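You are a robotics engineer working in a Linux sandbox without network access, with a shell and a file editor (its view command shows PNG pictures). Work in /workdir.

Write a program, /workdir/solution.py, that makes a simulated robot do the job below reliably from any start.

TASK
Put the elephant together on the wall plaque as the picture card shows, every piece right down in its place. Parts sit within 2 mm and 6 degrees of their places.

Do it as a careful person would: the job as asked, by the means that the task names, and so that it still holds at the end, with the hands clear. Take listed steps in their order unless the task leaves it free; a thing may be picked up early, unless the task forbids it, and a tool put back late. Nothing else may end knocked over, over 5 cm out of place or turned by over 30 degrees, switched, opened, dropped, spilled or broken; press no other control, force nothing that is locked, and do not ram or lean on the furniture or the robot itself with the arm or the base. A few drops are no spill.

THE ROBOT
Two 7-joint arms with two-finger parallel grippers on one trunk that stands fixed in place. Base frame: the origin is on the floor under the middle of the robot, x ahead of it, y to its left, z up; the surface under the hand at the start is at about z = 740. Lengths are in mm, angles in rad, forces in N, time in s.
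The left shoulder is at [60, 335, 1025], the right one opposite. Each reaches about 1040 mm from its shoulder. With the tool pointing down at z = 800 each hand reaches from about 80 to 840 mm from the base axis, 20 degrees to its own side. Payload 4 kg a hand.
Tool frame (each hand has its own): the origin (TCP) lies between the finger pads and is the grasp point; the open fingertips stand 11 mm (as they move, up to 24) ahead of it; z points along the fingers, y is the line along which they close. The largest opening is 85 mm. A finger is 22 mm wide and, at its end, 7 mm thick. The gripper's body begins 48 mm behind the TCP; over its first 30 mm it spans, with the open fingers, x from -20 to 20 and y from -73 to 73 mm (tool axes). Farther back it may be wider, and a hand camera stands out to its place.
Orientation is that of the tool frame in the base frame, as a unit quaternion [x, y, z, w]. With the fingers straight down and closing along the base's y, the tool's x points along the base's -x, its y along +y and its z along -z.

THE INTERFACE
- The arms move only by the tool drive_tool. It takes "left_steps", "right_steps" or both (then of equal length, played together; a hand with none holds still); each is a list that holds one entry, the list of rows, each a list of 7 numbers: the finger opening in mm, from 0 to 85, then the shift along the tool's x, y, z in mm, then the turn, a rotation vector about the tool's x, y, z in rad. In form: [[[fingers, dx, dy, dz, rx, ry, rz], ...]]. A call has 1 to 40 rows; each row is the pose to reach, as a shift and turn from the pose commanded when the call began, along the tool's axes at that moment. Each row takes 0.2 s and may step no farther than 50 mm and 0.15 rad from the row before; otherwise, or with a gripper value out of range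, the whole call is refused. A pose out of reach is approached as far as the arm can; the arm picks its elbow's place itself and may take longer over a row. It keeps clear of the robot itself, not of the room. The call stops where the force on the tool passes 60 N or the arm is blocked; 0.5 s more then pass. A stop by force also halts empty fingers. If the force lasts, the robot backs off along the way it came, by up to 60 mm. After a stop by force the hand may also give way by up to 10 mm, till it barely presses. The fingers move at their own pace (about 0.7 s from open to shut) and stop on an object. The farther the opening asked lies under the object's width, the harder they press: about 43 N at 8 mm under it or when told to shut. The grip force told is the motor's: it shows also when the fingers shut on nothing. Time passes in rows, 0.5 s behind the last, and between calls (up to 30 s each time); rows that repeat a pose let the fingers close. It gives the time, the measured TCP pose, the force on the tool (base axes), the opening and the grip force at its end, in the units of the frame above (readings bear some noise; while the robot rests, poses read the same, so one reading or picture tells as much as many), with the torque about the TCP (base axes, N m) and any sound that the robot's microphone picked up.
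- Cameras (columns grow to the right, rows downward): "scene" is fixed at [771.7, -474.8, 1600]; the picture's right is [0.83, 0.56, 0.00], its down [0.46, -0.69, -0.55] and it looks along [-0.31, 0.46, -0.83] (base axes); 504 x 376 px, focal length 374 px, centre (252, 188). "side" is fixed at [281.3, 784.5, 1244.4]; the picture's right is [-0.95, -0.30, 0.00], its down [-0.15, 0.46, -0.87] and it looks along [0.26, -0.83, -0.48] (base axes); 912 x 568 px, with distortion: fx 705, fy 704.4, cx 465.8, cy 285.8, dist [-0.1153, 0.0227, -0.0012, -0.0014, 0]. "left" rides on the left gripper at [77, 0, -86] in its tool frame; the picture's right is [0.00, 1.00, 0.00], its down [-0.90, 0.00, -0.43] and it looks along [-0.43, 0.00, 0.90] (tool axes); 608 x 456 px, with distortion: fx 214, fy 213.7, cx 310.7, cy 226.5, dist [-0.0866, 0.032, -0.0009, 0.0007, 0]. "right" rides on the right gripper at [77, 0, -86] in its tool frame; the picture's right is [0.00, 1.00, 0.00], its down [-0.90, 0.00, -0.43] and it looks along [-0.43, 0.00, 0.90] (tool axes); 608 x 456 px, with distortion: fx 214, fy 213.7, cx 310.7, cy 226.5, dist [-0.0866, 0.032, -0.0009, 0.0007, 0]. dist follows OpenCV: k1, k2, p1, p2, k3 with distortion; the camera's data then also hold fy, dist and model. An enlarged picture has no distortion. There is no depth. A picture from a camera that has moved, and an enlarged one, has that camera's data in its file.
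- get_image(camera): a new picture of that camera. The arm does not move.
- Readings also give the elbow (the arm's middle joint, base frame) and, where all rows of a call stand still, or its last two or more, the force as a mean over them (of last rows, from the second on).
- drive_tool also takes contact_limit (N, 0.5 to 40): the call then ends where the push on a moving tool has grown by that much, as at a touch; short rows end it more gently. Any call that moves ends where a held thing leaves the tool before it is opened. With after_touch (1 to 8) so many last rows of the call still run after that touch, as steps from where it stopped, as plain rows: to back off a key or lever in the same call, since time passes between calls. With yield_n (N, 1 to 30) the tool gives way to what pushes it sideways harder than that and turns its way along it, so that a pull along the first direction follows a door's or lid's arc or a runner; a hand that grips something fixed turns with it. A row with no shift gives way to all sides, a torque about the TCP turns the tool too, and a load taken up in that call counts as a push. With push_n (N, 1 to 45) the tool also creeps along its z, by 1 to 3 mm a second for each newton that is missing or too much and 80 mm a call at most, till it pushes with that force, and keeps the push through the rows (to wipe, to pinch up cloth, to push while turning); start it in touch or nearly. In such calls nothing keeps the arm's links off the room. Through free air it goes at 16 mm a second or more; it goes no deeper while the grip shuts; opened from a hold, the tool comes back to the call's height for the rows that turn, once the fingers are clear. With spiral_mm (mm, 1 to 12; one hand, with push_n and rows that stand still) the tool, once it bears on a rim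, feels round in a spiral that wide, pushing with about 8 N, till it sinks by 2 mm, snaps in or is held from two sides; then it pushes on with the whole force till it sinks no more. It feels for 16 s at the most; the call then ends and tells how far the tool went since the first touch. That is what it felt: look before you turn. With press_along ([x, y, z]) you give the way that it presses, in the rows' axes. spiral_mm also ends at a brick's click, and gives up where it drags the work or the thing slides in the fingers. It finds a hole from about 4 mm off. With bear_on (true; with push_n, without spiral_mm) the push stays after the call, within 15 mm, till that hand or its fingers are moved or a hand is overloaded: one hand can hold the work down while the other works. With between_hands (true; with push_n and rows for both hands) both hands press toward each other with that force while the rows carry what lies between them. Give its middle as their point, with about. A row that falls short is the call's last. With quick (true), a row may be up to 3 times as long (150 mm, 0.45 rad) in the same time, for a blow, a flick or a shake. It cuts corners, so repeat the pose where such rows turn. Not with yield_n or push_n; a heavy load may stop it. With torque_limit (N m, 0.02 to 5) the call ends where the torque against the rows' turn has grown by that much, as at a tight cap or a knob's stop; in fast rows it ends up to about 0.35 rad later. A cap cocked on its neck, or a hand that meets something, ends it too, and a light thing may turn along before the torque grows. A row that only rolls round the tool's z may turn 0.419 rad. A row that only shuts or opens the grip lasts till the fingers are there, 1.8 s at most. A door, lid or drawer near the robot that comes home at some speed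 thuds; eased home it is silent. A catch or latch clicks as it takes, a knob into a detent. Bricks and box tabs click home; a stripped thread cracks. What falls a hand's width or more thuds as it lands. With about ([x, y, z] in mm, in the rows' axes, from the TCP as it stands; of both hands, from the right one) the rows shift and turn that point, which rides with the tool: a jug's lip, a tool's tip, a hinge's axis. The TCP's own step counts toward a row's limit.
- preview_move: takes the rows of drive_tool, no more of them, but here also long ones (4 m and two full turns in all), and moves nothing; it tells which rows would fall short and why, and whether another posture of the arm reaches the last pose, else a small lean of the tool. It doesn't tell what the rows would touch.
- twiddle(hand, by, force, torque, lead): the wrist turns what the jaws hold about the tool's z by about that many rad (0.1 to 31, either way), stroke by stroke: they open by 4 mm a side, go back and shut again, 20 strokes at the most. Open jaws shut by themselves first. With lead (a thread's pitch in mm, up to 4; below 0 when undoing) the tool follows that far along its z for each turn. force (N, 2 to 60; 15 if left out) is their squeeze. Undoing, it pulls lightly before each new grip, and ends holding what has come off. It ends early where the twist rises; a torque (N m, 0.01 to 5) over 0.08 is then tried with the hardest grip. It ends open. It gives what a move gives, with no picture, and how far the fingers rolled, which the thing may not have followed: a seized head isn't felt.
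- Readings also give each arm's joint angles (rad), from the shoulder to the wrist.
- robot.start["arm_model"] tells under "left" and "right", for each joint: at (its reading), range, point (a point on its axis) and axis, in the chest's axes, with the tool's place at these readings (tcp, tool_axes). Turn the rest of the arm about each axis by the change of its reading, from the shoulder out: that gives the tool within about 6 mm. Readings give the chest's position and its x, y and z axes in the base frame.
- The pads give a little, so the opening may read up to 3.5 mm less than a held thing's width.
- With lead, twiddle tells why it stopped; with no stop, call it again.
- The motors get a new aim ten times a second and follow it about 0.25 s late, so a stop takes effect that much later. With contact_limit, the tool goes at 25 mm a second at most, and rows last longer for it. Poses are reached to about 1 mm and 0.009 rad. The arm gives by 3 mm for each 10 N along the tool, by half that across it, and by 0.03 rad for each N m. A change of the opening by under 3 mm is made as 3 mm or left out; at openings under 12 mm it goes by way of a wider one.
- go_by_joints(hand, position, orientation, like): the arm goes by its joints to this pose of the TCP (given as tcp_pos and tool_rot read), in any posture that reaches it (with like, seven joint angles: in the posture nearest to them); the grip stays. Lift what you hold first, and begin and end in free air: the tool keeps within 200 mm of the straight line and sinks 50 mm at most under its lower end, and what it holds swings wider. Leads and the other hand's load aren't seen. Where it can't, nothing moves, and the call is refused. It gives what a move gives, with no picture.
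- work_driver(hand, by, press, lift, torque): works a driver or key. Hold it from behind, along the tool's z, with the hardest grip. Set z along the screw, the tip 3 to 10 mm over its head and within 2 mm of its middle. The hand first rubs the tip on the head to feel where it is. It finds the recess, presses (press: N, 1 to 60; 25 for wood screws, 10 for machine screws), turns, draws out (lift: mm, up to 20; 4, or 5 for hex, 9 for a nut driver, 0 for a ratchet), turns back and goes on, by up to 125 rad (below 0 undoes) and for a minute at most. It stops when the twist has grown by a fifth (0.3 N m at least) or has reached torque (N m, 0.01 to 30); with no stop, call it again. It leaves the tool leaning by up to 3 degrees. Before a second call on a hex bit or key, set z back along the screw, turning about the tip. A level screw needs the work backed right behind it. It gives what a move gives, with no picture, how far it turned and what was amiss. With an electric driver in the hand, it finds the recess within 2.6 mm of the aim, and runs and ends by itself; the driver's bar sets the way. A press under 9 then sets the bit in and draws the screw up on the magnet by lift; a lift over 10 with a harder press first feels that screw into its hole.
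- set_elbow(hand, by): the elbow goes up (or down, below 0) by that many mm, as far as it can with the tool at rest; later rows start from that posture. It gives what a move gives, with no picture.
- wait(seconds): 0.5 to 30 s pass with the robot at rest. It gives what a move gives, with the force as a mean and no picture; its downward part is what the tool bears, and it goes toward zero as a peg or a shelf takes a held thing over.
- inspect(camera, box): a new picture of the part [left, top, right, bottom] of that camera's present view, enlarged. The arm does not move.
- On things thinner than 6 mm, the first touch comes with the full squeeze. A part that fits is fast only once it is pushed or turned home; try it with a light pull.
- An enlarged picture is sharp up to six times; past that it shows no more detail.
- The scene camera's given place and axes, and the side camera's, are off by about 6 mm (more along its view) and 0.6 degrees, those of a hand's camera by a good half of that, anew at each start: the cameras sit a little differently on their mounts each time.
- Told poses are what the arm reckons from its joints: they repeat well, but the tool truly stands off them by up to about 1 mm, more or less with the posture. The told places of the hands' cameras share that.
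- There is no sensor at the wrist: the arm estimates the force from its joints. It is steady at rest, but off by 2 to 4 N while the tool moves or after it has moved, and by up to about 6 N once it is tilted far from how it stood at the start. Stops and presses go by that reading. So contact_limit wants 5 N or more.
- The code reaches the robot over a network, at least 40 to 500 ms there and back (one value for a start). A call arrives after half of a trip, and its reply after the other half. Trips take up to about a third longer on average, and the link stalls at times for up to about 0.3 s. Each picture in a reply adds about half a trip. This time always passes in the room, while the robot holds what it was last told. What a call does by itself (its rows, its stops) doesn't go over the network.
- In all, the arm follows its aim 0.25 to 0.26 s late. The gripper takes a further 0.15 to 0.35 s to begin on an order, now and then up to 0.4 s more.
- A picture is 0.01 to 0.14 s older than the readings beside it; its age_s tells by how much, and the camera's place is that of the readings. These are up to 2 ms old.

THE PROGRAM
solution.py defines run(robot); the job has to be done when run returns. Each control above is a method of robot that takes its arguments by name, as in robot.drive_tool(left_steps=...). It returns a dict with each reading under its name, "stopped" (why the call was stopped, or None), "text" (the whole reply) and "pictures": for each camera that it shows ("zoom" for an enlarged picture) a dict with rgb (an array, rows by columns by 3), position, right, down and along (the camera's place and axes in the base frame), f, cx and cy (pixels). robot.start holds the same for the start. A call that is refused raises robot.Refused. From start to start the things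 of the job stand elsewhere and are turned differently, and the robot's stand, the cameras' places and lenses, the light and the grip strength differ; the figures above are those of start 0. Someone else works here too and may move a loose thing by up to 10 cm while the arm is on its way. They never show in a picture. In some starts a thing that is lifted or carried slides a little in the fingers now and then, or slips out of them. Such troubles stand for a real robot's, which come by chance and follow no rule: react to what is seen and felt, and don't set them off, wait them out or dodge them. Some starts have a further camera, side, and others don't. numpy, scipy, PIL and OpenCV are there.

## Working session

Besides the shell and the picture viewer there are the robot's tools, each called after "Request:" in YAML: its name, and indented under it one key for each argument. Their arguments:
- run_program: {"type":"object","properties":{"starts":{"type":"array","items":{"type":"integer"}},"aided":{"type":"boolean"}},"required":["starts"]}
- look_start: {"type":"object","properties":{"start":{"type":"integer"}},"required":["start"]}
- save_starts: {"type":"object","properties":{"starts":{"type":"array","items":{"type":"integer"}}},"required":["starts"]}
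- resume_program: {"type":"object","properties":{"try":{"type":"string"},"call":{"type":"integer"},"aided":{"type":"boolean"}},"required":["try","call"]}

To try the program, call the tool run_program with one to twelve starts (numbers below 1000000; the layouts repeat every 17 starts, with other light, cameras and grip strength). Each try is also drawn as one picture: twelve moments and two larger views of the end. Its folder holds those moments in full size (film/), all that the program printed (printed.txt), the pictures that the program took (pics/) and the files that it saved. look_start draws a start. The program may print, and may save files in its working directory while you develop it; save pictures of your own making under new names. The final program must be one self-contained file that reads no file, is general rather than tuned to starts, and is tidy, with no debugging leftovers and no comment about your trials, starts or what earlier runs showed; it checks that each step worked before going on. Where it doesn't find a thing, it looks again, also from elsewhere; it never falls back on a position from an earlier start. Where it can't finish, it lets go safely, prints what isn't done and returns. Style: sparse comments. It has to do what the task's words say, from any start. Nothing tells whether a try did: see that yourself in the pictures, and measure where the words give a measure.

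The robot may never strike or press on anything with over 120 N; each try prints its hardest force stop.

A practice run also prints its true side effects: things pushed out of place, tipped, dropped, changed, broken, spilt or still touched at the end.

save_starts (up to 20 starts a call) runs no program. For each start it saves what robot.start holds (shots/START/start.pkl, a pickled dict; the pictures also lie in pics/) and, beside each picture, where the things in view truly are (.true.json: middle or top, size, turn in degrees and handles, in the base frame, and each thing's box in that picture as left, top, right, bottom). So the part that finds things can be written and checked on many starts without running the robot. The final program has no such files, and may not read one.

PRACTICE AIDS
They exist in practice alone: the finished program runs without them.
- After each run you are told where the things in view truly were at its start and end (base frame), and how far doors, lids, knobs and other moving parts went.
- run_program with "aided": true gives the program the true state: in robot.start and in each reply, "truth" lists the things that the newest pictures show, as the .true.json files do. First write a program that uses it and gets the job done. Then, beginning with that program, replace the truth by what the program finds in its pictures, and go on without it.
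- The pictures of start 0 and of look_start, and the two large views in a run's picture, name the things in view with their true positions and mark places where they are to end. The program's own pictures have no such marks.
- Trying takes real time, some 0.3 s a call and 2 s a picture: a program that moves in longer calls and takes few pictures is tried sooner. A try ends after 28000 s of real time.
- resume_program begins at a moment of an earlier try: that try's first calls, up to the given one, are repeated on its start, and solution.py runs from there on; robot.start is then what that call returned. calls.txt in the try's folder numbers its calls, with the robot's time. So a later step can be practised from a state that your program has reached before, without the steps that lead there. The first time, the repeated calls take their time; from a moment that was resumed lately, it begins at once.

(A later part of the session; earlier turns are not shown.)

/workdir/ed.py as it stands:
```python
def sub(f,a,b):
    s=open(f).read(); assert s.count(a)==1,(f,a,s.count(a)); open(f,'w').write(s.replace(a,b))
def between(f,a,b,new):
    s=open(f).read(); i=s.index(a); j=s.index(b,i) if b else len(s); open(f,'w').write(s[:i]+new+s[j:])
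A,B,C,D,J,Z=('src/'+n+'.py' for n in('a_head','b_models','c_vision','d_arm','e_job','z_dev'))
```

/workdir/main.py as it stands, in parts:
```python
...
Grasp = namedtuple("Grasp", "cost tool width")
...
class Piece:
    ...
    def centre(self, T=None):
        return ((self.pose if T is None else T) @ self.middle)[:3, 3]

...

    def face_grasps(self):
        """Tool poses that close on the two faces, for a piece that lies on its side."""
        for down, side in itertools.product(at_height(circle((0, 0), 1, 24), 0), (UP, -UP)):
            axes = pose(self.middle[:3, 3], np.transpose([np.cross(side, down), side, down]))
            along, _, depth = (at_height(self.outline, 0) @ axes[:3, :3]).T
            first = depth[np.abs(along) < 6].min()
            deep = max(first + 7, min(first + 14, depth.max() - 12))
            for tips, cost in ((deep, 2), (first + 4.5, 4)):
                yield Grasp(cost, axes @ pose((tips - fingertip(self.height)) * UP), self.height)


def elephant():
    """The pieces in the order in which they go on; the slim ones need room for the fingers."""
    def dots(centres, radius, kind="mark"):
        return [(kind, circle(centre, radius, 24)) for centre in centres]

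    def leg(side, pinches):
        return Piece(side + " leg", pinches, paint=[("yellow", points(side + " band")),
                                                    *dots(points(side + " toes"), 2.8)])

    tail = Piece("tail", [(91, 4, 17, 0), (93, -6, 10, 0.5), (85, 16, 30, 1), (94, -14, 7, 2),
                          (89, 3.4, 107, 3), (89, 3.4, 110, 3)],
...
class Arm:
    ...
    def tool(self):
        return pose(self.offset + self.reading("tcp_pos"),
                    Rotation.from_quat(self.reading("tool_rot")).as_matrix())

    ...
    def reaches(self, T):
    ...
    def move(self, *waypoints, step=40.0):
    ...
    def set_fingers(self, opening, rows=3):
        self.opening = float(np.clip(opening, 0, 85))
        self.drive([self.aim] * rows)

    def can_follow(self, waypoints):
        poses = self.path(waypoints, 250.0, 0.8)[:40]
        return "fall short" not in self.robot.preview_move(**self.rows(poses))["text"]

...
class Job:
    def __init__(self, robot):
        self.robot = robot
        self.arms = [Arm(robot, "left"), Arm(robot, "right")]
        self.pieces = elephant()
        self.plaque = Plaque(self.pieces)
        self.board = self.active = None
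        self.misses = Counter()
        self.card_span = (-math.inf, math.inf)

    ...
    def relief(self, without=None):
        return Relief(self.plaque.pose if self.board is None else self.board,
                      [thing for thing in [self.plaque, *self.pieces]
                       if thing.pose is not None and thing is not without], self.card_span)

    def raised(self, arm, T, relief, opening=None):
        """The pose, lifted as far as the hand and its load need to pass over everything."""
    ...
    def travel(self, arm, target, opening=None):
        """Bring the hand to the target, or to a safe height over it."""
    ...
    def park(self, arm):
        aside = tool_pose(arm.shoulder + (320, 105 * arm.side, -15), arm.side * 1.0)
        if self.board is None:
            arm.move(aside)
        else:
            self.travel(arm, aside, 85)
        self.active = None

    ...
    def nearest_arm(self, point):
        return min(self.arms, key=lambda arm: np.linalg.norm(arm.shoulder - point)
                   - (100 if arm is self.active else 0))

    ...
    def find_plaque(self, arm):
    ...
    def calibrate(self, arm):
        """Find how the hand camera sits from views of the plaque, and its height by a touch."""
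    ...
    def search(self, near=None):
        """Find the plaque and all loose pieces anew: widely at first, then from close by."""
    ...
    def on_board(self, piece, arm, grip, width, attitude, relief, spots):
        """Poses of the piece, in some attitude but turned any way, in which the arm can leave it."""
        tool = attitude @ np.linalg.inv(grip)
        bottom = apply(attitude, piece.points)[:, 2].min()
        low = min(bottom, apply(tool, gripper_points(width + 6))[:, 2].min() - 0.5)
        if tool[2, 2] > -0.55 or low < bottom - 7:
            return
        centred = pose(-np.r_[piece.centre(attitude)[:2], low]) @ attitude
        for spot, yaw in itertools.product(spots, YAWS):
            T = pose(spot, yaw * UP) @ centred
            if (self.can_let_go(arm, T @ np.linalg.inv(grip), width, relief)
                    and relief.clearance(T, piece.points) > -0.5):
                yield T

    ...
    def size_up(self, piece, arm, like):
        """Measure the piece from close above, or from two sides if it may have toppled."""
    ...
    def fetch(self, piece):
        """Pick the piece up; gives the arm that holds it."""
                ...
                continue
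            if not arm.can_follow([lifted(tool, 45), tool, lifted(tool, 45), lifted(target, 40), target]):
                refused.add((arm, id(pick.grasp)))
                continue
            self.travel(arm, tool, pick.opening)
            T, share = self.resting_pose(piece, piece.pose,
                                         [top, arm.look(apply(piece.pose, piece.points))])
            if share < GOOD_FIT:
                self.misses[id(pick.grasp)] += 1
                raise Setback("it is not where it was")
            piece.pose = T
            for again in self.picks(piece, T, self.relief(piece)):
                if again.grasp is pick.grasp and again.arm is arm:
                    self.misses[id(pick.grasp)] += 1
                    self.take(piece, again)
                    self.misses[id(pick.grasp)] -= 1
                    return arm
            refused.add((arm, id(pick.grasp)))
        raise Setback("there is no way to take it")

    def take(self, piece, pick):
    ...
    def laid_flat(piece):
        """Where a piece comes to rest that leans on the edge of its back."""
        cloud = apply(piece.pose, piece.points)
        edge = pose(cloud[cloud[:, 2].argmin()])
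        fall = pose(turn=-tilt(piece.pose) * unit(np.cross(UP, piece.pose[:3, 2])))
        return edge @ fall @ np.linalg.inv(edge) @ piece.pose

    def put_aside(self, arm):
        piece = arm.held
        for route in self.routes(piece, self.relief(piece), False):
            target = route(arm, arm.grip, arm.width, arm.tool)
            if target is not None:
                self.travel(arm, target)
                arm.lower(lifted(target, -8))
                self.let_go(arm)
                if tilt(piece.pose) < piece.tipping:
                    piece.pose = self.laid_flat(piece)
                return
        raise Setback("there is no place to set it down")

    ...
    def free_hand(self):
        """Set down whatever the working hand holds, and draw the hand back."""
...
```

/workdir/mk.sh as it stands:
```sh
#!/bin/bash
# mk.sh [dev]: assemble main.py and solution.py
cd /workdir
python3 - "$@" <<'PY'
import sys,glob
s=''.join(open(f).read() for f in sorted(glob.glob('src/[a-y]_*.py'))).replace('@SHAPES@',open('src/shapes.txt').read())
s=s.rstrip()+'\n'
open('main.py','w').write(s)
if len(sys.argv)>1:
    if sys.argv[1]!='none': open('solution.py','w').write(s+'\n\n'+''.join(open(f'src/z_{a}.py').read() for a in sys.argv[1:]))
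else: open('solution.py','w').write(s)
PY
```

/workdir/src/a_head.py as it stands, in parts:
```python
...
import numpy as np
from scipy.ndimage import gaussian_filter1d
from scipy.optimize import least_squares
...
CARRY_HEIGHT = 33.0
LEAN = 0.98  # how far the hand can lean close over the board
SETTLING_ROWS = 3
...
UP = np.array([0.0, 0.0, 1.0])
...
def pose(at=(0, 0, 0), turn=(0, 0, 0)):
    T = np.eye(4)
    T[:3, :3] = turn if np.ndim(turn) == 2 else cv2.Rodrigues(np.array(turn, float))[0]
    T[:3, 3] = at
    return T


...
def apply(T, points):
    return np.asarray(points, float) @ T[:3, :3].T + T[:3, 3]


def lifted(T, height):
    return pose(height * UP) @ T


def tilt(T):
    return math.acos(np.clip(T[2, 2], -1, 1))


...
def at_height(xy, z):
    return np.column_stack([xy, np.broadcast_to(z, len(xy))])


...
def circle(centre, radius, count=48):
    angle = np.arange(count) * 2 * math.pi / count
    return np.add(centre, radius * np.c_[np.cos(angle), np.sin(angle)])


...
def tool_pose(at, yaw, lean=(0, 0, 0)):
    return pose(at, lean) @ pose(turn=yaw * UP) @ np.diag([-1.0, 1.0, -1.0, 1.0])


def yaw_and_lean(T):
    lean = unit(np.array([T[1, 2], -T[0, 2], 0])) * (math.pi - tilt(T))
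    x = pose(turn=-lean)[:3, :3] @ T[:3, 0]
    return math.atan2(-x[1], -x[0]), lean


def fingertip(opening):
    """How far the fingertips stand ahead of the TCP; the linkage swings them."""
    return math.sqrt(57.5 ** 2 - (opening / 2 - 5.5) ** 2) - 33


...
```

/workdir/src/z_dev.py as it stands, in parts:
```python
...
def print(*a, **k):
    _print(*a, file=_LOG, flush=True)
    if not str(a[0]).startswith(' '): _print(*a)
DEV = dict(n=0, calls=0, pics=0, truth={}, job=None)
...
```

Request:
run_program:
  starts: [3,5,11,13,9]
  aided: true

```text
start 3: the program ran to its end; ended at 1209 s after 614 calls; force stops 0; side effects: none; picture: runs/018_start3/film.png
truly, at the start (base frame, mm): body piece middle [505.0, 282.0, 762.0], turned -151.0 degrees; head piece middle [520.0, -171.0, 762.0], turned -163.0 degrees; trunk piece middle [488.0, -262.0, 756.0], turned 20.0 degrees; front leg piece middle [610.0, 336.0, 756.0], turned -10.0 degrees; hind leg piece middle [615.0, -146.0, 756.0], turned 50.0 degrees; tail piece middle [626.0, 223.0, 756.0], turned -125.0 degrees; ear piece middle [726.0, 308.0, 753.0], turned -163.0 degrees; saddle cloth piece middle [634.0, -236.0, 753.0], turned -55.0 degrees; mirror boss middle [753.0, -191.0, 757.0], turned -81.0 degrees; wall plaque middle [590.0, 40.0, 754.0], turned -90.0 degrees; cream project board middle [640.0, 40.0, 744.0], turned -90.0 degrees
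truly, at the end (base frame, mm): body piece middle [607.0, 20.0, 768.0], turned -90.0 degrees; head piece middle [619.0, 89.0, 768.0], turned -90.0 degrees; trunk piece middle [620.0, 130.0, 762.0], turned -90.0 degrees; front leg piece middle [551.0, 51.0, 762.0], turned -90.0 degrees; hind leg piece middle [553.0, -21.0, 762.0], turned -90.0 degrees; tail piece middle [567.0, 216.0, 754.0], turned -14.0 degrees; ear piece middle [615.0, 73.0, 776.0], turned -89.0 degrees; saddle cloth piece middle [609.0, 16.0, 776.0], turned -90.0 degrees; mirror boss middle [604.0, 16.0, 780.0], turned -81.0 degrees
DROPPED tail [625. 220. 801.]
DROPPED front leg [554. -45. 759.]
GO 71
body: it slipped out of the fingers; looking again
front leg: something is in the fingers' way; looking again
Not in place: tail
calls 614 pics 199 cpu 297.700905138

start 5: the program ran to its end; ended at 840 s after 447 calls; force stops 0; side effects: none; picture: runs/018_start5/film.png
truly, at the start (base frame, mm): body piece middle [518.0, 316.0, 762.0], turned 130.0 degrees; head piece middle [500.0, -135.0, 762.0], turned -69.0 degrees; trunk piece middle [496.0, -277.0, 756.0], turned 98.0 degrees; front leg piece middle [610.0, 336.0, 756.0], turned -10.0 degrees; hind leg piece middle [615.0, -146.0, 756.0], turned 50.0 degrees; tail piece middle [654.0, 216.0, 756.0], turned 92.0 degrees; ear piece middle [741.0, 291.0, 753.0], turned -80.0 degrees; saddle cloth piece middle [668.0, -235.0, 753.0], turned -59.0 degrees; mirror boss middle [764.0, -209.0, 757.0], turned 157.0 degrees; wall plaque middle [590.0, 40.0, 754.0], turned -90.0 degrees; cream project board middle [640.0, 40.0, 744.0], turned -90.0 degrees
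truly, at the end (base frame, mm): body piece middle [606.0, 20.0, 768.0], turned -90.0 degrees; head piece middle [619.0, 90.0, 768.0], turned -90.0 degrees; trunk piece middle [619.0, 130.0, 762.0], turned -90.0 degrees; front leg piece middle [551.0, 51.0, 762.0], turned -90.0 degrees; hind leg piece middle [552.0, -20.0, 762.0], turned -90.0 degrees; tail piece middle [512.0, 237.0, 759.0], turned -19.0 degrees; ear piece middle [615.0, 74.0, 776.0], turned -90.0 degrees; saddle cloth piece middle [609.0, 16.0, 776.0], turned -90.0 degrees; mirror boss middle [604.0, 16.0, 780.0], turned 157.0 degrees
DROPPED tail [653. 219. 801.]
DROPPED trunk [600. 114. 759.]
GO 70
Not in place: tail
calls 447 pics 134 cpu 126.546429057

start 11: the program ran to its end; ended at 989 s after 467 calls; force stops 0; side effects: none; picture: runs/018_start11/film.png
truly, at the start (base frame, mm): body piece middle [501.0, 285.0, 762.0], turned -156.0 degrees; head piece middle [503.0, -160.0, 762.0], turned 104.0 degrees; trunk piece middle [486.0, -246.0, 756.0], turned 104.0 degrees; front leg piece middle [604.0, 379.0, 756.0], turned -52.0 degrees; hind leg piece middle [615.0, -146.0, 756.0], turned 50.0 degrees; tail piece middle [693.0, 203.0, 756.0], turned -105.0 degrees; ear piece middle [743.0, 269.0, 753.0], turned -156.0 degrees; saddle cloth piece middle [634.0, -235.0, 753.0], turned -55.0 degrees; mirror boss middle [711.0, -228.0, 757.0], turned -109.0 degrees; wall plaque middle [590.0, 40.0, 754.0], turned -90.0 degrees; cream project board middle [640.0, 40.0, 744.0], turned -90.0 degrees
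truly, at the end (base frame, mm): body piece middle [607.0, 20.0, 768.0], turned -90.0 degrees; head piece middle [620.0, 90.0, 768.0], turned -90.0 degrees; trunk piece middle [620.0, 130.0, 762.0], turned -90.0 degrees; front leg piece middle [552.0, 51.0, 762.0], turned -90.0 degrees; hind leg piece middle [552.0, -21.0, 762.0], turned -90.0 degrees; tail piece middle [547.0, 219.0, 759.0], turned 160.0 degrees; ear piece middle [615.0, 74.0, 776.0], turned -90.0 degrees; saddle cloth piece middle [610.0, 16.0, 776.0], turned -90.0 degrees; mirror boss middle [605.0, 16.0, 780.0], turned -108.0 degrees
DROPPED tail [693. 201. 801.]
DROPPED trunk [ 494. -250.  802.]
GO 68
saddle cloth: it is not where it was; looking again
Not in place: tail
calls 467 pics 141 cpu 128.436856936

start 13: the program ran to its end; ended at 940 s after 463 calls; force stops 0; side effects: none; picture: runs/018_start13/film.png
truly, at the start (base frame, mm): body piece middle [498.0, 247.0, 762.0], turned 92.0 degrees; head piece middle [500.0, -136.0, 762.0], turned -39.0 degrees; trunk piece middle [519.0, -285.0, 756.0], turned -143.0 degrees; front leg piece middle [610.0, 336.0, 756.0], turned -10.0 degrees; hind leg piece middle [615.0, -146.0, 756.0], turned 50.0 degrees; tail piece middle [633.0, 260.0, 756.0], turned -84.0 degrees; ear piece middle [739.0, 289.0, 753.0], turned 81.0 degrees; saddle cloth piece middle [611.0, -244.0, 753.0], turned 120.0 degrees; mirror boss middle [663.0, -326.0, 750.0], turned -175.0 degrees; wall plaque middle [590.0, 40.0, 754.0], turned -90.0 degrees; cream project board middle [640.0, 40.0, 744.0], turned -90.0 degrees
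truly, at the end (base frame, mm): body piece middle [607.0, 20.0, 768.0], turned -90.0 degrees; head piece middle [620.0, 90.0, 768.0], turned -90.0 degrees; trunk piece middle [620.0, 131.0, 762.0], turned -90.0 degrees; front leg piece middle [552.0, 52.0, 762.0], turned -90.0 degrees; hind leg piece middle [552.0, -20.0, 762.0], turned -90.0 degrees; tail piece middle [545.0, -202.0, 759.0], turned -180.0 degrees; ear piece middle [616.0, 74.0, 776.0], turned -90.0 degrees; saddle cloth piece middle [610.0, 16.0, 776.0], turned -90.0 degrees; mirror boss middle [605.0, 16.0, 780.0], turned 145.0 degrees
DROPPED tail [611. -29. 759.]
DROPPED hind leg [613. -17. 759.]
GO 72
Not in place: tail
calls 463 pics 134 cpu 134.229311844

start 9: the program ran to its end; ended at 660 s after 410 calls; force stops 0; side effects: none; picture: runs/018_start9/film.png
truly, at the start (base frame, mm): body piece middle [522.0, 291.0, 762.0], turned 103.0 degrees; head piece middle [510.0, -169.0, 762.0], turned -176.0 degrees; trunk piece middle [517.0, -264.0, 756.0], turned 112.0 degrees; front leg piece middle [597.0, 375.0, 756.0], turned 26.0 degrees; hind leg piece middle [615.0, -146.0, 756.0], turned 50.0 degrees; tail piece middle [626.0, 223.0, 756.0], turned -125.0 degrees; ear piece middle [739.0, 307.0, 753.0], turned -6.0 degrees; saddle cloth piece middle [659.0, -291.0, 753.0], turned -135.0 degrees; mirror boss middle [653.0, -211.0, 757.0], turned 111.0 degrees; wall plaque middle [590.0, 40.0, 754.0], turned -90.0 degrees; cream project board middle [640.0, 40.0, 744.0], turned -90.0 degrees
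truly, at the end (base frame, mm): body piece middle [606.0, 19.0, 768.0], turned -90.0 degrees; head piece middle [619.0, 89.0, 768.0], turned -90.0 degrees; trunk piece middle [620.0, 130.0, 762.0], turned -90.0 degrees; front leg piece middle [551.0, 51.0, 762.0], turned -90.0 degrees; hind leg piece middle [552.0, -21.0, 762.0], turned -90.0 degrees; tail piece middle [592.0, -47.0, 762.0], turned -90.0 degrees; ear piece middle [616.0, 73.0, 776.0], turned -90.0 degrees; saddle cloth piece middle [609.0, 15.0, 776.0], turned -90.0 degrees; mirror boss middle [604.0, 15.0, 780.0], turned 175.0 degrees
DROPPED tail [604.  11. 759.]
DROPPED mirror boss [ 653. -211.  802.]
GO 68
The elephant is together.
calls 410 pics 130 cpu 56.542023849
```

```bash
cd /workdir; grep -E "^ plan tail|^ spot_pieces tail|<put_aside|<let_go|see_grip tail" runs/018_start5/log.txt | sed -n 1,30p | cut -c1-200
```

```text
 spot_pieces tail: [654.2 221.1 743. ] yaw 91.8 tilt 0.0; hind leg: [ 614.4 -148.7  743.2] yaw 50.1 tilt 0.0; head: [ 497.6 -137.4  744.8] yaw -70.0 tilt 0.0 cpu 3.4
 plan tail left cost 1.6 gcost 0 w 13.6 open 36 pitch 0 target [509. 226. 780.] cpu 0.1
 plan tail left cost 1.6 gcost 0 w 13.6 open 36 pitch 0 target [509. 226. 780.] cpu 0.1
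   fit107 see_grip tail pics [15] share 1.00 -> [653.4 218.7 792.3] yaw 92.1 tilt 0.2 d [0.12 0.09 0.11] [ 0.14  0.17 -0.09]
 spot_pieces tail: [639.1 270.  765. ] yaw -4.6 tilt 180.0 cpu 7.5
 plan tail left cost 8.9 gcost 6 w 13.6 open 36 pitch 140 target [494. 212. 796.] cpu 0.1
 spot_pieces tail: [639.5 270.2 764.7] yaw -4.7 tilt 180.0 cpu 8.5
 plan tail left cost 8.9 gcost 6 w 13.6 open 36 pitch 140 target [494. 212. 796.] cpu 0.1
   fit324 see_grip tail pics [27] share 1.00 -> [639.1 270.4 810.1] yaw 0.5 tilt 179.5 d [ 0.1  -0.01 -0.51] [ 0.    0.67 -5.29]
  c106 t240.2 left lower<put_aside n16 [7.0] at [493.8 211.4 795.1] miss [-0.1  0.1  7.8] [-0.   0.1 -0.3] w4.7 j567 [-0.7  0.4 -0.9] o5/14.0 F[0.1, 0.9, 1.5] stopped in row 16 (left hand): the force 
  c107 t241.8 left set_fingers<let_go n3  at [493.7 210.4 795.3] miss [-0.1 -1.   0.2] [ 0.1 -0.1  0.1] w4.7 j567 [-0.7  0.4 -0.9] o20/19.6 F[0.5, 1.1, 0.8]
 plan tail left cost 3.2 gcost 2 w 17.0 open 39 pitch 90 target [489. 196. 796.] cpu 0.1
 spot_pieces tail: [460.4 235.5 749.7] yaw -8.3 tilt 71.7 cpu 8.6
 plan tail left cost 4.2 gcost 2 w 17.0 open 39 pitch 90 target [498. 209. 777.] cpu 0.0
   fit391 see_grip tail pics [31] share 1.00 -> [461.  235.4 803. ] yaw -11.2 tilt 73.7 d [-0.03  0.25  0.49] [-0.31  0.08 -0.39]
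  c125 t278.5 left lower<put_aside n15 [7.0] at [498.5 209.3 774.6] miss [0.3 0.1 5.6] [-0.1  0.1 -0.3] w3.4 j567 [-0.3  0.5 -0. ] o8/17.2 F[1.5, 0.4, -0.3] stopped in row 15 (left hand): the force on
  c126 t280.2 left set_fingers<let_go n3  at [498.4 209.4 774.9] miss [-0.1  0.1  0.3] [ 0.4 -0.3  0.2] w3.4 j567 [-0.3  0.5 -0. ] o23/23.7 F[1.3, 1.9, 0.2]
  c127 t282.3 left move<let_go n7  at [480.7 186.2 793.9] miss [-0.2  0.1 -0.3] [0.  0.1 0. ] w3.4 j567 [-0.2  0.6 -0. ] o23/23.2 F[2.4, 0.7, -1.2]
 plan tail left cost 1.2 gcost 0 w 13.6 open 36 pitch 0 target [593. -51. 786.] cpu 0.1
 spot_pieces tail: [511.2 225.2 756.4] yaw -50.4 tilt 90.0 cpu 8.8
 plan tail left cost 3.2 gcost 2 w 17.0 open 39 pitch 90 target [498. 211. 777.] cpu 0.0
   fit468 see_grip tail pics [36] share 1.00 -> [511.8 225.3 801.8] yaw -50.5 tilt 89.9 d [-0.54 -0.46  0.01] [0.31 0.03 0.46]
  c146 t320.0 left lower<put_aside n14 [7.0] at [497.9 211.6 774.4] miss [-0.4  0.3  5.4] [-0.2  0.1  0. ] w3.3 j567 [-0.4  0.4  0.1] o8/16.8 F[1.9, 0.0, -0.1] stopped in row 14 (left hand): the force
  c147 t321.5 left set_fingers<let_go n3  at [498.  211.8 774.8] miss [0.1 0.2 0.4] [ 0.  0. -0.] w3.3 j567 [-0.4  0.4  0.1] o23/23.7 F[1.9, 2.2, 0.3]
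  c148 t323.6 left move<let_go n7  at [479.7 189.7 794.3] miss [ 0.5  0.  -0.1] [ 0.  0. -0.] w3.4 j567 [-0.3  0.5  0.1] o23/23.7 F[2.6, 2.1, -1.4]
 plan tail left cost 1.2 gcost 0 w 13.6 open 36 pitch 0 target [593. -51. 786.] cpu 0.1
 spot_pieces tail: [509.9 223.8 756.2] yaw -39.8 tilt 90.0 cpu 13.9
 plan tail left cost 3.1 gcost 2 w 17.0 open 39 pitch 90 target [499. 209. 777.] cpu 0.0
   fit543 see_grip tail pics [41] share 1.00 -> [510.1 224.  801.9] yaw -38.9 tilt 89.8 d [-0.36 -0.31 -0.01] [ 0.39 -0.16  0.02]
  c167 t366.7 left lower<put_aside n15 [7.0] at [498.  209.5 774.4] miss [-0.4 -0.1  5.5] [-0.2  0.1  0. ] w3.4 j567 [-0.4  0.6  0.1] o8/16.8 F[2.1, 0.4, 0.5] stopped in row 15 (left hand): the force 
```

```bash
cd /workdir && sed -n 144,149p runs/018_start5/calls.txt | cut -c1-150; cat > solution.py <<'EOF'
import numpy as np, cv2
def run(robot):
    tiles=[]
    def shot():
        z=robot.inspect(camera='left',box=[215,205,405,347])['pictures']['zoom']['rgb']; tiles.append(cv2.resize(np.asarray(z),(456,342)))
    shot()
    for row in ([20,0,0,0,0,0,0],[23,0,0,0,0,0,0],[23,0,0,-3,0,0,0],[23,0,0,-3,0,0,0],[23,0,0,-4,0,0,0],[23,0,0,-5,0,0,0],[23,0,0,-10,0,0,0]):
        r=robot.drive_tool(left_steps=[[row]*3]); print(r['left_tcp_pos'],r['left_opening'],r['left_ft_force']); shot()
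    cv2.imwrite('seq.png',np.vstack([np.hstack(tiles[:4]),np.hstack(tiles[4:])])[...,::-1])
EOF
```

```text
144 313.2 s preview_move
145 316.3 s drive_tool
146 320.0 s drive_tool
147 321.5 s drive_tool
148 323.6 s drive_tool
149 325.4 s drive_tool
```

Request:
resume_program:
  try: "runs/018_start5"
  call: 146
  aided: true

```text
start 5: the program ran to its end; ended at 332 s after 15 calls; force stops 0; side effects: none; picture: runs/019_start5/film.png
truly, at the start (base frame, mm): body piece middle [518.0, 316.0, 762.0], turned 130.0 degrees; head piece middle [500.0, -135.0, 762.0], turned -69.0 degrees; trunk piece middle [496.0, -277.0, 756.0], turned 98.0 degrees; front leg piece middle [610.0, 336.0, 756.0], turned -10.0 degrees; hind leg piece middle [615.0, -146.0, 756.0], turned 50.0 degrees; tail piece middle [654.0, 216.0, 756.0], turned 92.0 degrees; ear piece middle [741.0, 291.0, 753.0], turned -80.0 degrees; saddle cloth piece middle [668.0, -235.0, 753.0], turned -59.0 degrees; mirror boss middle [764.0, -209.0, 757.0], turned 157.0 degrees; wall plaque middle [590.0, 40.0, 754.0], turned -90.0 degrees; cream project board middle [640.0, 40.0, 744.0], turned -90.0 degrees
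truly, at the end (base frame, mm): body piece middle [518.0, 316.0, 762.0], turned 130.0 degrees; head piece middle [500.0, -135.0, 762.0], turned -69.0 degrees; trunk piece middle [627.0, 162.0, 768.0], turned 69.0 degrees; front leg piece middle [610.0, 336.0, 756.0], turned -10.0 degrees; hind leg piece middle [615.0, -146.0, 756.0], turned 50.0 degrees; tail piece middle [515.0, 231.0, 759.0], turned -40.0 degrees; ear piece middle [741.0, 290.0, 753.0], turned -80.0 degrees; saddle cloth piece middle [668.0, -235.0, 753.0], turned -59.0 degrees; mirror boss middle [764.0, -209.0, 757.0], turned 157.0 degrees; wall plaque middle [590.0, 40.0, 754.0], turned -90.0 degrees; cream project board middle [640.0, 40.0, 744.0], turned -90.0 degrees
[498.1, 211.8, 775.1] 20.4 [1.6, 1.3, 2.5]
[497.7, 211.5, 774.4] 23.7 [1.4, 0.7, 2.6]
[497.2, 210.1, 776.3] 23.2 [4.0, 1.1, 0.5]
[495.3, 207.9, 777.4] 23.2 [3.2, 1.0, -1.9]
[492.5, 205.1, 779.5] 23.2 [3.8, 1.6, -3.0]
[490.7, 201.9, 782.9] 23.2 [2.3, 2.4, -1.6]
[485.2, 195.6, 788.5] 23.2 [2.3, 2.8, -1.9]
```

View /workdir/runs/019_start5/seq.png

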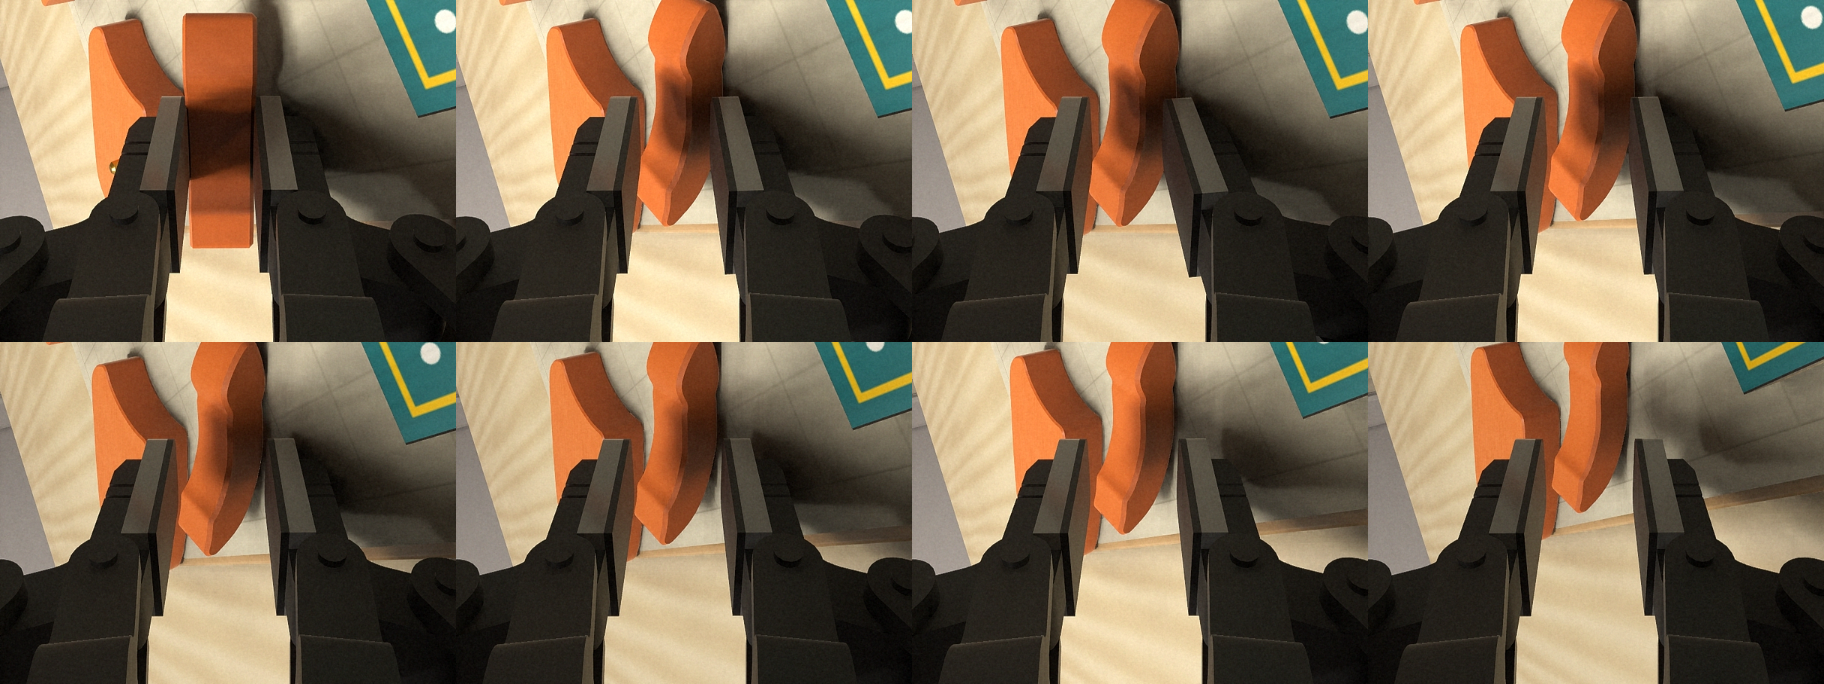

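```bash
cd /workdir && cat > e20.py <<'EOF'
exec(open('ed.py').read())
sub(A,"LEAN = 0.98 ","LEAN = 1.03 ")
sub(A,"import gaussian_filter1d","import gaussian_filter1d, minimum_filter1d")
between(B,"    def face_grasps(self):","\n\ndef elephant",'''    def face_grasps(self):
        """Tool poses that close on the two faces, for a piece that lies on its side."""
        ways = circle((0, 0), 1, 120)
        heights = (self.outline @ ways.T).max(0)
        stable = heights == minimum_filter1d(heights, 7, mode="wrap")
        chosen = np.flatnonzero(stable | (np.arange(len(ways)) % 5 == 0))
        for k, side, aside in itertools.product(chosen, (UP, -UP), (0, -18, 18)):
            down = np.r_[ways[k], 0]
            axes = pose(self.middle[:3, 3], np.transpose([np.cross(side, down), side, down]))
            along, _, depth = (at_height(self.outline, 0) @ axes[:3, :3]).T
            top = depth[np.abs(along - aside) < 6].min(initial=np.inf)
            # The fingertips stay so high that the piece meets the board first when it is leant.
            high = min(14, heights[k] - 13 - top)
            for bite, extra in ((high, 0), (7, 3)):
                if bite > 3.5 and np.isfinite(top):
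                    yield Grasp(2 + extra + 1.5 * (not stable[k]) + abs(aside) / 20,
                                axes @ pose((aside, 0, top + bite - fingertip(self.height))),
                                self.height)
''')
sub(J,"if tool[2, 2] > -0.55 or low < bottom - 7:","if tool[2, 2] > -0.5 or low < bottom - 3.5:")
sub(J,"""                if tilt(piece.pose) < piece.tipping:
                    piece.pose = self.laid_flat(piece)
""","""                if 0.3 < tilt(piece.pose) < piece.tipping:
                    piece.pose = self.laid_flat(piece)
""")
sub(J,"""                    self.misses[id(pick.grasp)] += 1
                    self.take(piece, again)
                    self.misses[id(pick.grasp)] -= 1
""","""                    self.tried[id(pick.grasp)] += 1
                    self.take(piece, again)
""")
s=open(J).read().replace("self.misses","self.tried"); open(J,'w').write(s)
EOF
python3 e20.py && ./mk.sh none && python3 tplan.py | grep side && cat > src/z_drop2.py <<'EOF'

# ---- practice: topple pieces again and again, and turn them face up
def assemble(self):
    self.park(self.arms[1]); self.active = self.arms[0]
    self.find_plaque(self.arms[0]); self.board = self.plaque.pose
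    for arm in self.arms: self.calibrate(arm)
    self.search()
    rng = np.random.default_rng(int(abs(self.robot.start['pictures']['scene']['rgb'].sum())) % 100000)
    self.ready = lambda p: False
    for i in DROPS:
        piece = self.pieces[i]; story = []
        for step in range(7):
            try:
                if piece.pose is None:
                    self.free_hand(); self.search()
                    if piece.pose is None: story.append('lost'); break
                self.size_up(piece, self.nearest_arm(piece.centre()), None)
                t = round(math.degrees(tilt(piece.pose))); kind = ''
                if i == 0 and 60 < t < 120: kind = 'arch' if piece.pose[2, 0] > 0 else 'boat'
                story.append(f'{t}{kind}')
                if t < 25 and step: break
                arm = self.fetch(piece)
                if t >= 25:
                    story.append('F' if abs(arm.grip[1, 2]) > .9 else 'P'); self.put_aside(arm); continue
                spot = piece.centre() if rng.random() < .7 else apply(self.plaque.pose, (rng.uniform(-90, 90), rng.uniform(-50, 50), 0))
                for _ in range(60):
                    way = rng.uniform(0, 2*math.pi); lean = rng.uniform(.7, 1.1)
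                    T = tool_pose(np.r_[spot[:2], 780], yaw_and_lean(arm.tool)[0] + rng.uniform(-.7, .7), (lean*math.cos(way), lean*math.sin(way), 0))
                    T = self.raised(arm, T, self.relief(piece))
                    if arm.reaches(T) and abs(T[2, 1]) > .5 and arm.can_follow([T]): break
                self.travel(arm, T); arm.move(lifted(T, -15)); arm.held = None; arm.set_fingers(arm.width + 14); piece.pose = None
                arm.move(arm.tool @ pose(-30*UP))
                arm.move(lifted(tool_pose(arm.tool[:3, 3], yaw_and_lean(arm.tool)[0]), 40))
            except (Setback, self.robot.Refused) as e:
                story.append(f'[{e} @{DEV["calls"]}]'); piece.pose = None
        print('STORY', piece.name, *story, DEV['calls'])
        self.tried.clear()
Job.assemble = assemble
DROPS = [0, 0, 0, 8, 5, 0]
EOF
./mk.sh dev drop2
```

```text
tail side F31 F31 F31 F31 F31 F31 F31 F31 0.1s
trunk side F31 F31 F31 F31 F31 F31 F31 F31 0.1s
head side F31 F31 F31 F31 F31 F31 F31 F31 0.1s
body side F31 F31 F31 F31 F31 F31 F31 F31 0.1s
front leg side F31 F31 F31 F31 F31 F31 F31 F31 0.1s
hind leg side F31 F31 F31 F31 F31 F31 F31 F31 0.1s
ear side F31 F31 F31 F31 F31 F31 F31 F31 0.1s
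saddle cloth side F31 F31 F31 F31 F31 F31 F31 F31 0.1s
mirror boss side F31 F31 F31 F31 P31 F31 F31 F31 0.1s
```

Request:
run_program:
  starts: [5,13,12]
  aided: true

```text
start 5: the program ran to its end; ended at 978 s after 420 calls; force stops 0; side effects: none; picture: runs/020_start5/film.png
truly, at the start (base frame, mm): body piece middle [518.0, 316.0, 762.0], turned 130.0 degrees; head piece middle [500.0, -135.0, 762.0], turned -69.0 degrees; trunk piece middle [496.0, -277.0, 756.0], turned 98.0 degrees; front leg piece middle [610.0, 336.0, 756.0], turned -10.0 degrees; hind leg piece middle [615.0, -146.0, 756.0], turned 50.0 degrees; tail piece middle [654.0, 216.0, 756.0], turned 92.0 degrees; ear piece middle [741.0, 291.0, 753.0], turned -80.0 degrees; saddle cloth piece middle [668.0, -235.0, 753.0], turned -59.0 degrees; mirror boss middle [764.0, -209.0, 757.0], turned 157.0 degrees; wall plaque middle [590.0, 40.0, 754.0], turned -90.0 degrees; cream project board middle [640.0, 40.0, 744.0], turned -90.0 degrees
truly, at the end (base frame, mm): body piece middle [518.0, 316.0, 762.0], turned 130.0 degrees; head piece middle [500.0, -135.0, 762.0], turned -69.0 degrees; trunk piece middle [496.0, -277.0, 756.0], turned 98.0 degrees; front leg piece middle [610.0, 336.0, 756.0], turned -10.0 degrees; hind leg piece middle [617.0, -129.0, 756.0], turned 25.0 degrees; tail piece middle [507.0, 217.0, 756.0], turned 56.0 degrees; ear piece middle [741.0, 291.0, 753.0], turned -80.0 degrees; saddle cloth piece middle [668.0, -235.0, 753.0], turned -59.0 degrees; mirror boss middle [574.0, -266.0, 757.0], turned -109.0 degrees
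STORY tail 0 0 68
STORY tail 0 90boat F 0 127
STORY tail 0 90arch [it slipped out of the fingers @177] 82boat F 0 217
STORY mirror boss 0 90 F 90 F 0 302
STORY hind leg 0 0 332
STORY tail 0 90boat F 90boat F 0 418
Not in place: tail, trunk, head, body, front leg, hind leg, ear, saddle cloth, mirror boss
calls 420 pics 114 cpu 244.175692118

start 13: the program ran to its end; ended at 1402 s after 548 calls; force stops 0; side effects: none; picture: runs/020_start13/film.png
truly, at the start (base frame, mm): body piece middle [498.0, 247.0, 762.0], turned 92.0 degrees; head piece middle [500.0, -136.0, 762.0], turned -39.0 degrees; trunk piece middle [519.0, -285.0, 756.0], turned -143.0 degrees; front leg piece middle [610.0, 336.0, 756.0], turned -10.0 degrees; hind leg piece middle [615.0, -146.0, 756.0], turned 50.0 degrees; tail piece middle [633.0, 260.0, 756.0], turned -84.0 degrees; ear piece middle [739.0, 289.0, 753.0], turned 81.0 degrees; saddle cloth piece middle [611.0, -244.0, 753.0], turned 120.0 degrees; mirror boss middle [663.0, -326.0, 750.0], turned -175.0 degrees; wall plaque middle [590.0, 40.0, 754.0], turned -90.0 degrees; cream project board middle [640.0, 40.0, 744.0], turned -90.0 degrees
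truly, at the end (base frame, mm): body piece middle [498.0, 247.0, 762.0], turned 92.0 degrees; head piece middle [500.0, -136.0, 762.0], turned -39.0 degrees; trunk piece middle [519.0, -285.0, 756.0], turned -143.0 degrees; front leg piece middle [610.0, 336.0, 756.0], turned -10.0 degrees; hind leg piece middle [604.0, -170.0, 756.0], turned 97.0 degrees; tail piece middle [608.0, 94.0, 766.0], turned 168.0 degrees; ear piece middle [739.0, 289.0, 753.0], turned 81.0 degrees; saddle cloth piece middle [611.0, -244.0, 753.0], turned 120.0 degrees; mirror boss middle [504.0, -210.0, 757.0], turned -167.0 degrees
STORY tail 0 90boat F 90boat F 90boat F 90boat F 0 178
STORY tail 0 90boat F 0 250
STORY tail 0 70boat F 0 320
STORY mirror boss 88 F 84 F 0 369
STORY hind leg 0 180 P 90 F 90 F 0 487
STORY tail 0 lost 546
Not in place: tail, trunk, head, body, front leg, hind leg, ear, saddle cloth, mirror boss
calls 548 pics 158 cpu 388.121846668

start 12: the program ran to its end; ended at 1279 s after 546 calls; force stops 0; side effects: none; picture: runs/020_start12/film.png
truly, at the start (base frame, mm): body piece middle [553.0, 243.0, 762.0], turned 167.0 degrees; head piece middle [542.0, -190.0, 762.0], turned -38.0 degrees; trunk piece middle [604.0, -292.0, 756.0], turned -65.0 degrees; front leg piece middle [653.0, 324.0, 756.0], turned 164.0 degrees; hind leg piece middle [660.0, -212.0, 756.0], turned -124.0 degrees; tail piece middle [676.0, 173.0, 756.0], turned -125.0 degrees; ear piece middle [774.0, 216.0, 753.0], turned 170.0 degrees; saddle cloth piece middle [728.0, -335.0, 753.0], turned -3.0 degrees; mirror boss middle [757.0, -273.0, 757.0], turned -102.0 degrees; wall plaque middle [640.0, -10.0, 754.0], turned -90.0 degrees; cream project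 board middle [690.0, -10.0, 744.0], turned -90.0 degrees
truly, at the end (base frame, mm): body piece middle [553.0, 243.0, 762.0], turned 167.0 degrees; head piece middle [542.0, -190.0, 762.0], turned -38.0 degrees; trunk piece middle [604.0, -292.0, 756.0], turned -65.0 degrees; front leg piece middle [653.0, 324.0, 756.0], turned 164.0 degrees; hind leg piece middle [755.0, -235.0, 756.0], turned -85.0 degrees; tail piece middle [655.0, 238.0, 756.0], turned -169.0 degrees; ear piece middle [774.0, 216.0, 753.0], turned 170.0 degrees; saddle cloth piece middle [728.0, -335.0, 753.0], turned -3.0 degrees; mirror boss middle [636.0, -311.0, 757.0], turned 16.0 degrees
STORY tail 0 0 68
STORY tail 0 90arch F 90arch F 90arch F 90arch F 90arch F 90arch F 255
STORY tail 90arch F 0 283
STORY mirror boss 0 87 F 90 F 88 [it does not sit in the fingers as it should @387] 90 F 87 F 0 453
STORY hind leg 0 79 F 0 512
STORY tail 0 0 544
Not in place: tail, trunk, head, body, front leg, hind leg, ear, saddle cloth, mirror boss
calls 546 pics 146 cpu 302.410674164
```

```bash
cd /workdir && grep -E "^ plan tail|<put_aside|<let_go|see_grip tail|set_fingers<take" runs/020_start12/log.txt | sed -n 12,26p | cut -c1-190
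```

```text
   fit526 see_grip tail pics [35] share 1.00 -> [700.3 176.5 801.8] yaw 149.1 tilt 89.9 d [-0.12 -0.09  0.4 ] [-0.14  0.06  0.06]
  c122 t310.6 left lower<put_aside n15 [7.0] at [628.  192.3 780.6] miss [ 0.7 -0.2 11.4] [-0.3  0.2 -0.1] w3.3 j567 [ 0.7  1.  -0.7] o8/16.7 F[0.0, -0.4, -0.7] stopped in row 14 (left hand)
  c123 t312.4 left set_fingers<let_go n3  at [627.  192.  781.2] miss [-1.  -0.3  0.6] [-0.1 -0.1  0.2] w3.3 j567 [ 0.7  1.  -0.7] o23/23.2 F[0.9, -0.1, 0.9]
  c124 t314.6 left move<let_go n7  at [611.4 166.6 799.1] miss [-0.1  0.1 -0.3] [ 0.3 -0.1  0.1] w3.4 j567 [ 0.7  1.  -0.7] o23/23.2 F[1.6, 1.0, -1.9]
 plan tail left cost 5.0 gcost 3.5 w 17.0 open 39 pitch 90 target [627. 194. 777.] cpu 0.1
 plan tail left cost 5.0 gcost 3.5 w 17.0 open 39 pitch 90 target [627. 194. 777.] cpu 0.1
  c143 t363.1 left set_fingers<take n5  at [642.1 220.4 783.9] miss [-0.   0.3 -0.4] [ 0.4  0.2 -0.1] w2.8 j567 [0.1 0.9 0.3] o8/16.7 F[-0.3, 0.1, 1.5]
   fit670 see_grip tail pics [42] share 1.00 -> [639.8 212.3 801.1] yaw 149.4 tilt 89.9 d [-0.06  0.15  0.61] [-0.02  0.08 -0.  ]
  c148 t372.9 left lower<put_aside n15 [7.0] at [626.6 195.3 780. ] miss [ 0.   0.4 10.8] [-0.3  0.1  0. ] w3.3 j567 [ 0.7  0.9 -0.7] o8/16.7 F[0.2, 1.3, 0.2] stopped in row 15 (left hand): 
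  c149 t374.7 left set_fingers<let_go n3  at [627.1 196.3 780.1] miss [0.5 1.  0.1] [ 0.1  0.  -0.1] w3.3 j567 [ 0.7  0.9 -0.7] o23/23.2 F[1.1, 1.9, 2.3]
  c150 t376.9 left move<let_go n7  at [610.4 171.1 797.4] miss [ 0.2 -0.5 -0.8] [0.1 0.  0.1] w3.3 j567 [ 0.7  0.9 -0.7] o23/23.5 F[0.4, 0.0, -1.3]
 plan tail left cost 5.1 gcost 3.5 w 17.0 open 39 pitch 90 target [630. 200. 777.] cpu 0.1
 plan tail left cost 5.3 gcost 3.5 w 17.0 open 39 pitch 90 target [633. 194. 777.] cpu 0.1
  c169 t425.4 left set_fingers<take n5  at [647.7 216.9 781.1] miss [ 0.2  0.  -0.1] [0.  0.1 0.2] w2.8 j567 [0.1 1.3 0.3] o8/17.3 F[-1.7, 0.0, 0.2]
   fit816 see_grip tail pics [49] share 1.00 -> [639.  212.3 801.8] yaw 148.5 tilt 90.0 d [-0.03  0.25  0.35] [-0.04 -0.   -0.08]
```

```bash
cd /workdir && grep -E "^ plan tail|<put_aside|<let_go|see_grip tail|set_fingers<take" runs/020_start12/log.txt | sed -n 7,11p | cut -c1-190; for s in 5 13 12; do grep -E "^ plan (tail|mirror)|lower<put_aside|STORY" runs/020_start$s/log.txt | awk '/plan/{g=$0; sub(/.*gcost /,"",g); sub(/ .*/,"",g)} /put_aside/{m=$0; sub(/.*miss \[/,"",m); sub(/\].*/,"",m); n=split(m,a," "); printf "%s(g%s dz%.1f) ",$1,g,a[n]-8} /STORY/{print; }'; done
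```

```text
  c79 t190.6 left set_fingers<take n5  at [684.2 148.7 781.3] miss [ 0.1 -0.2  0.1] [ 0.   0.  -0.1] w3.6 j567 [ 0.2  1.1 -0.5] o5/13.5 F[-1.5, -0.3, 0.2]
   fit207 see_grip tail pics [24] share 0.88 -> [683.9 150.  793.7] yaw -99.8 tilt 0.3 d [0.26 0.04 0.05] [ 0.24 -0.06 -0.11]
 plan tail left cost 3.7 gcost 2.0 w 17.0 open 39 pitch 90 target [627. 193. 777.] cpu 0.1
 plan tail left cost 3.7 gcost 2.0 w 17.0 open 39 pitch 90 target [627. 193. 777.] cpu 0.1
  c117 t300.8 left set_fingers<take n5  at [705.4 183.9 786. ] miss [ 0.4  0.2 -0.2] [-0.1 -0.1  0.2] w2.8 j567 [0.2 1.2 0.2] o8/16.7 F[-0.4, 0.2, 0.3]
STORY tail 0 0 68
c122(g2.9 dz-1.6) STORY tail 0 90boat F 0 127
c212(g2.9 dz-2.4) STORY tail 0 90arch [it slipped out of the fingers @177] 82boat F 0 217
c270(g2.0 dz9.7) c297(g2.0 dz-1.9) STORY mirror boss 0 90 F 90 F 0 302
STORY hind leg 0 0 332
c386(g2.9 dz10.2) c413(g2.9 dz-2.7) STORY tail 0 90boat F 90boat F 0 418
c95(g2.9 dz-2.1) c121(g3.5 dz-1.9) c147(g4.4 dz-2.1) c173(g4.4 dz-2.2) STORY tail 0 90boat F 90boat F 90boat F 90boat F 0 178
c241(g2.9 dz-2.1) STORY tail 0 90boat F 0 250
c311(g2.9 dz-2.2) STORY tail 0 70boat F 0 320
c342(g2.0 dz0.8) c364(g2.0 dz-1.8) STORY mirror boss 88 F 84 F 0 369
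c433(g2.0 dz-1.0) c456(g2.0 dz3.9) c482(g2.0 dz4.5) STORY hind leg 0 180 P 90 F 90 F 0 487
STORY tail 0 lost 546
STORY tail 0 0 68
c122(g2.0 dz3.4) c148(g3.5 dz2.8) c174(g3.5 dz2.9) c200(g3.5 dz1.0) c226(g2.0 dz1.0) c252(g4.4 dz-3.1) STORY tail 0 90arch F 90arch F 90arch F 90arch F 90arch F 90arch F 255
c278(g2.0 dz-3.2) STORY tail 90arch F 0 283
c333(g2.0 dz9.6) c359(g3.5 dz9.6) c390(g3.5 dz8.6) c424(g2.0 dz-0.3) c448(g2.0 dz-2.5) STORY mirror boss 0 87 F 90 F 88 [it does not sit in the fingers as it should @387] 90 F 87 F 0 453
c507(g2.0 dz3.7) STORY hind leg 0 79 F 0 512
STORY tail 0 0 544
```

```bash
cd /workdir && grep -E "^  c(33[1-4]|359|424|448) " runs/020_start12/log.txt | cut -c1-250; cat > solution.py <<'EOF'
import numpy as np, cv2
def run(robot):
    s=robot.start; print(s['text'][:600]); tiles=[]
    tcp=np.array(s['right_tcp_pos'])
    for cam in ('scene','side'):
        try: p=robot.get_image(camera=cam)['pictures'][cam]
        except Exception as e: print(e); continue
        d=tcp+(0,0,30)-np.array(p['position']); z=d@p['along']; u,v=p['cx']+p['f']*(d@p['right'])/z,p['cy']+p['f']*(d@p['down'])/z; r=200*p['f']/z
        tiles.append(cv2.resize(np.asarray(robot.inspect(camera=cam,box=[int(u-r),int(v-r*.7),int(u+r),int(v+r*.7)])['pictures']['zoom']['rgb']),(700,490)))
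    tiles.append(cv2.resize(np.asarray(robot.get_image(camera='right')['pictures']['right']['rgb']),(653,490)))
    cv2.imwrite('seq.png',np.hstack(tiles)[...,::-1])
    from scipy.spatial.transform import Rotation as R
    d=-R.from_quat(s['right_tool_rot']).as_matrix()[2]
    for k in range(5):
        r=robot.drive_tool(right_steps=[[[10,*map(float,d*3),0,0,0]]*4]); print(r['right_tcp_pos'],r['right_ft_force'],r['right_wrist_torque'])
EOF
```

```text
  c332 t809.1 right move<travel n15  at [ 648.  -265.2  821.5] miss [-0.3  0.6  0.6] [ 0.1 -0.  -0. ] w3.2 j567 [ 0.3  0.7 -0.4] o10/18.9 F[-2.0, -0.9, -1.3]
  c333 t812.4 right lower<put_aside n15 [7.0] at [ 648.7 -266.8  787.8] miss [ 0.4 -1.  17.6] [ 0.2 -0.  -0. ] w3.2 j567 [ 0.3  0.7 -0.4] o10/18.9 F[-0.7, -2.7, 0.6] stopped in row 13 (right hand): the force on the tool changed by as mu
  c334 t814.3 right set_fingers<let_go n3  at [ 649.  -267.1  789.8] miss [ 0.3 -0.3  2. ] [ 0.1 -0.   0.1] w3.2 j567 [ 0.3  0.7 -0.4] o25/24.3 F[-0.2, -3.7, 2.7]
  c359 t862.2 right lower<put_aside n16 [7.0] at [ 647.4 -262.7  787.6] miss [-0.3  0.3 17.6] [0.4 0.4 0. ] w3.2 j567 [ 0.2  0.7 -0.3] o10/18.9 F[-1.6, -0.4, 0.1] stopped in row 13 (right hand): the force on the tool changed by as mu
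  c424 t996.4 right lower<put_aside n16 [7.0] at [ 600.1 -185.1  785.2] miss [0.8 0.6 7.7] [-0.1 -0.   0.3] w1.8 j567 [-0.4  0.9  1.6] o10/18.9 F[0.1, -0.6, 0.6] stopped in row 16 (right hand): the force on the tool changed by as mu
  c448 t1045.7 right lower<put_aside n15 [7.0] at [ 630.  -327.2  775.7] miss [-0.6  0.3  5.5] [ 0.2 -0.1 -0. ] w3.1 j567 [-1.6  1.5  1.1] o10/18.9 F[0.2, -0.9, 0.2] stopped in row 15 (right hand): the force on the tool changed by as mu
```

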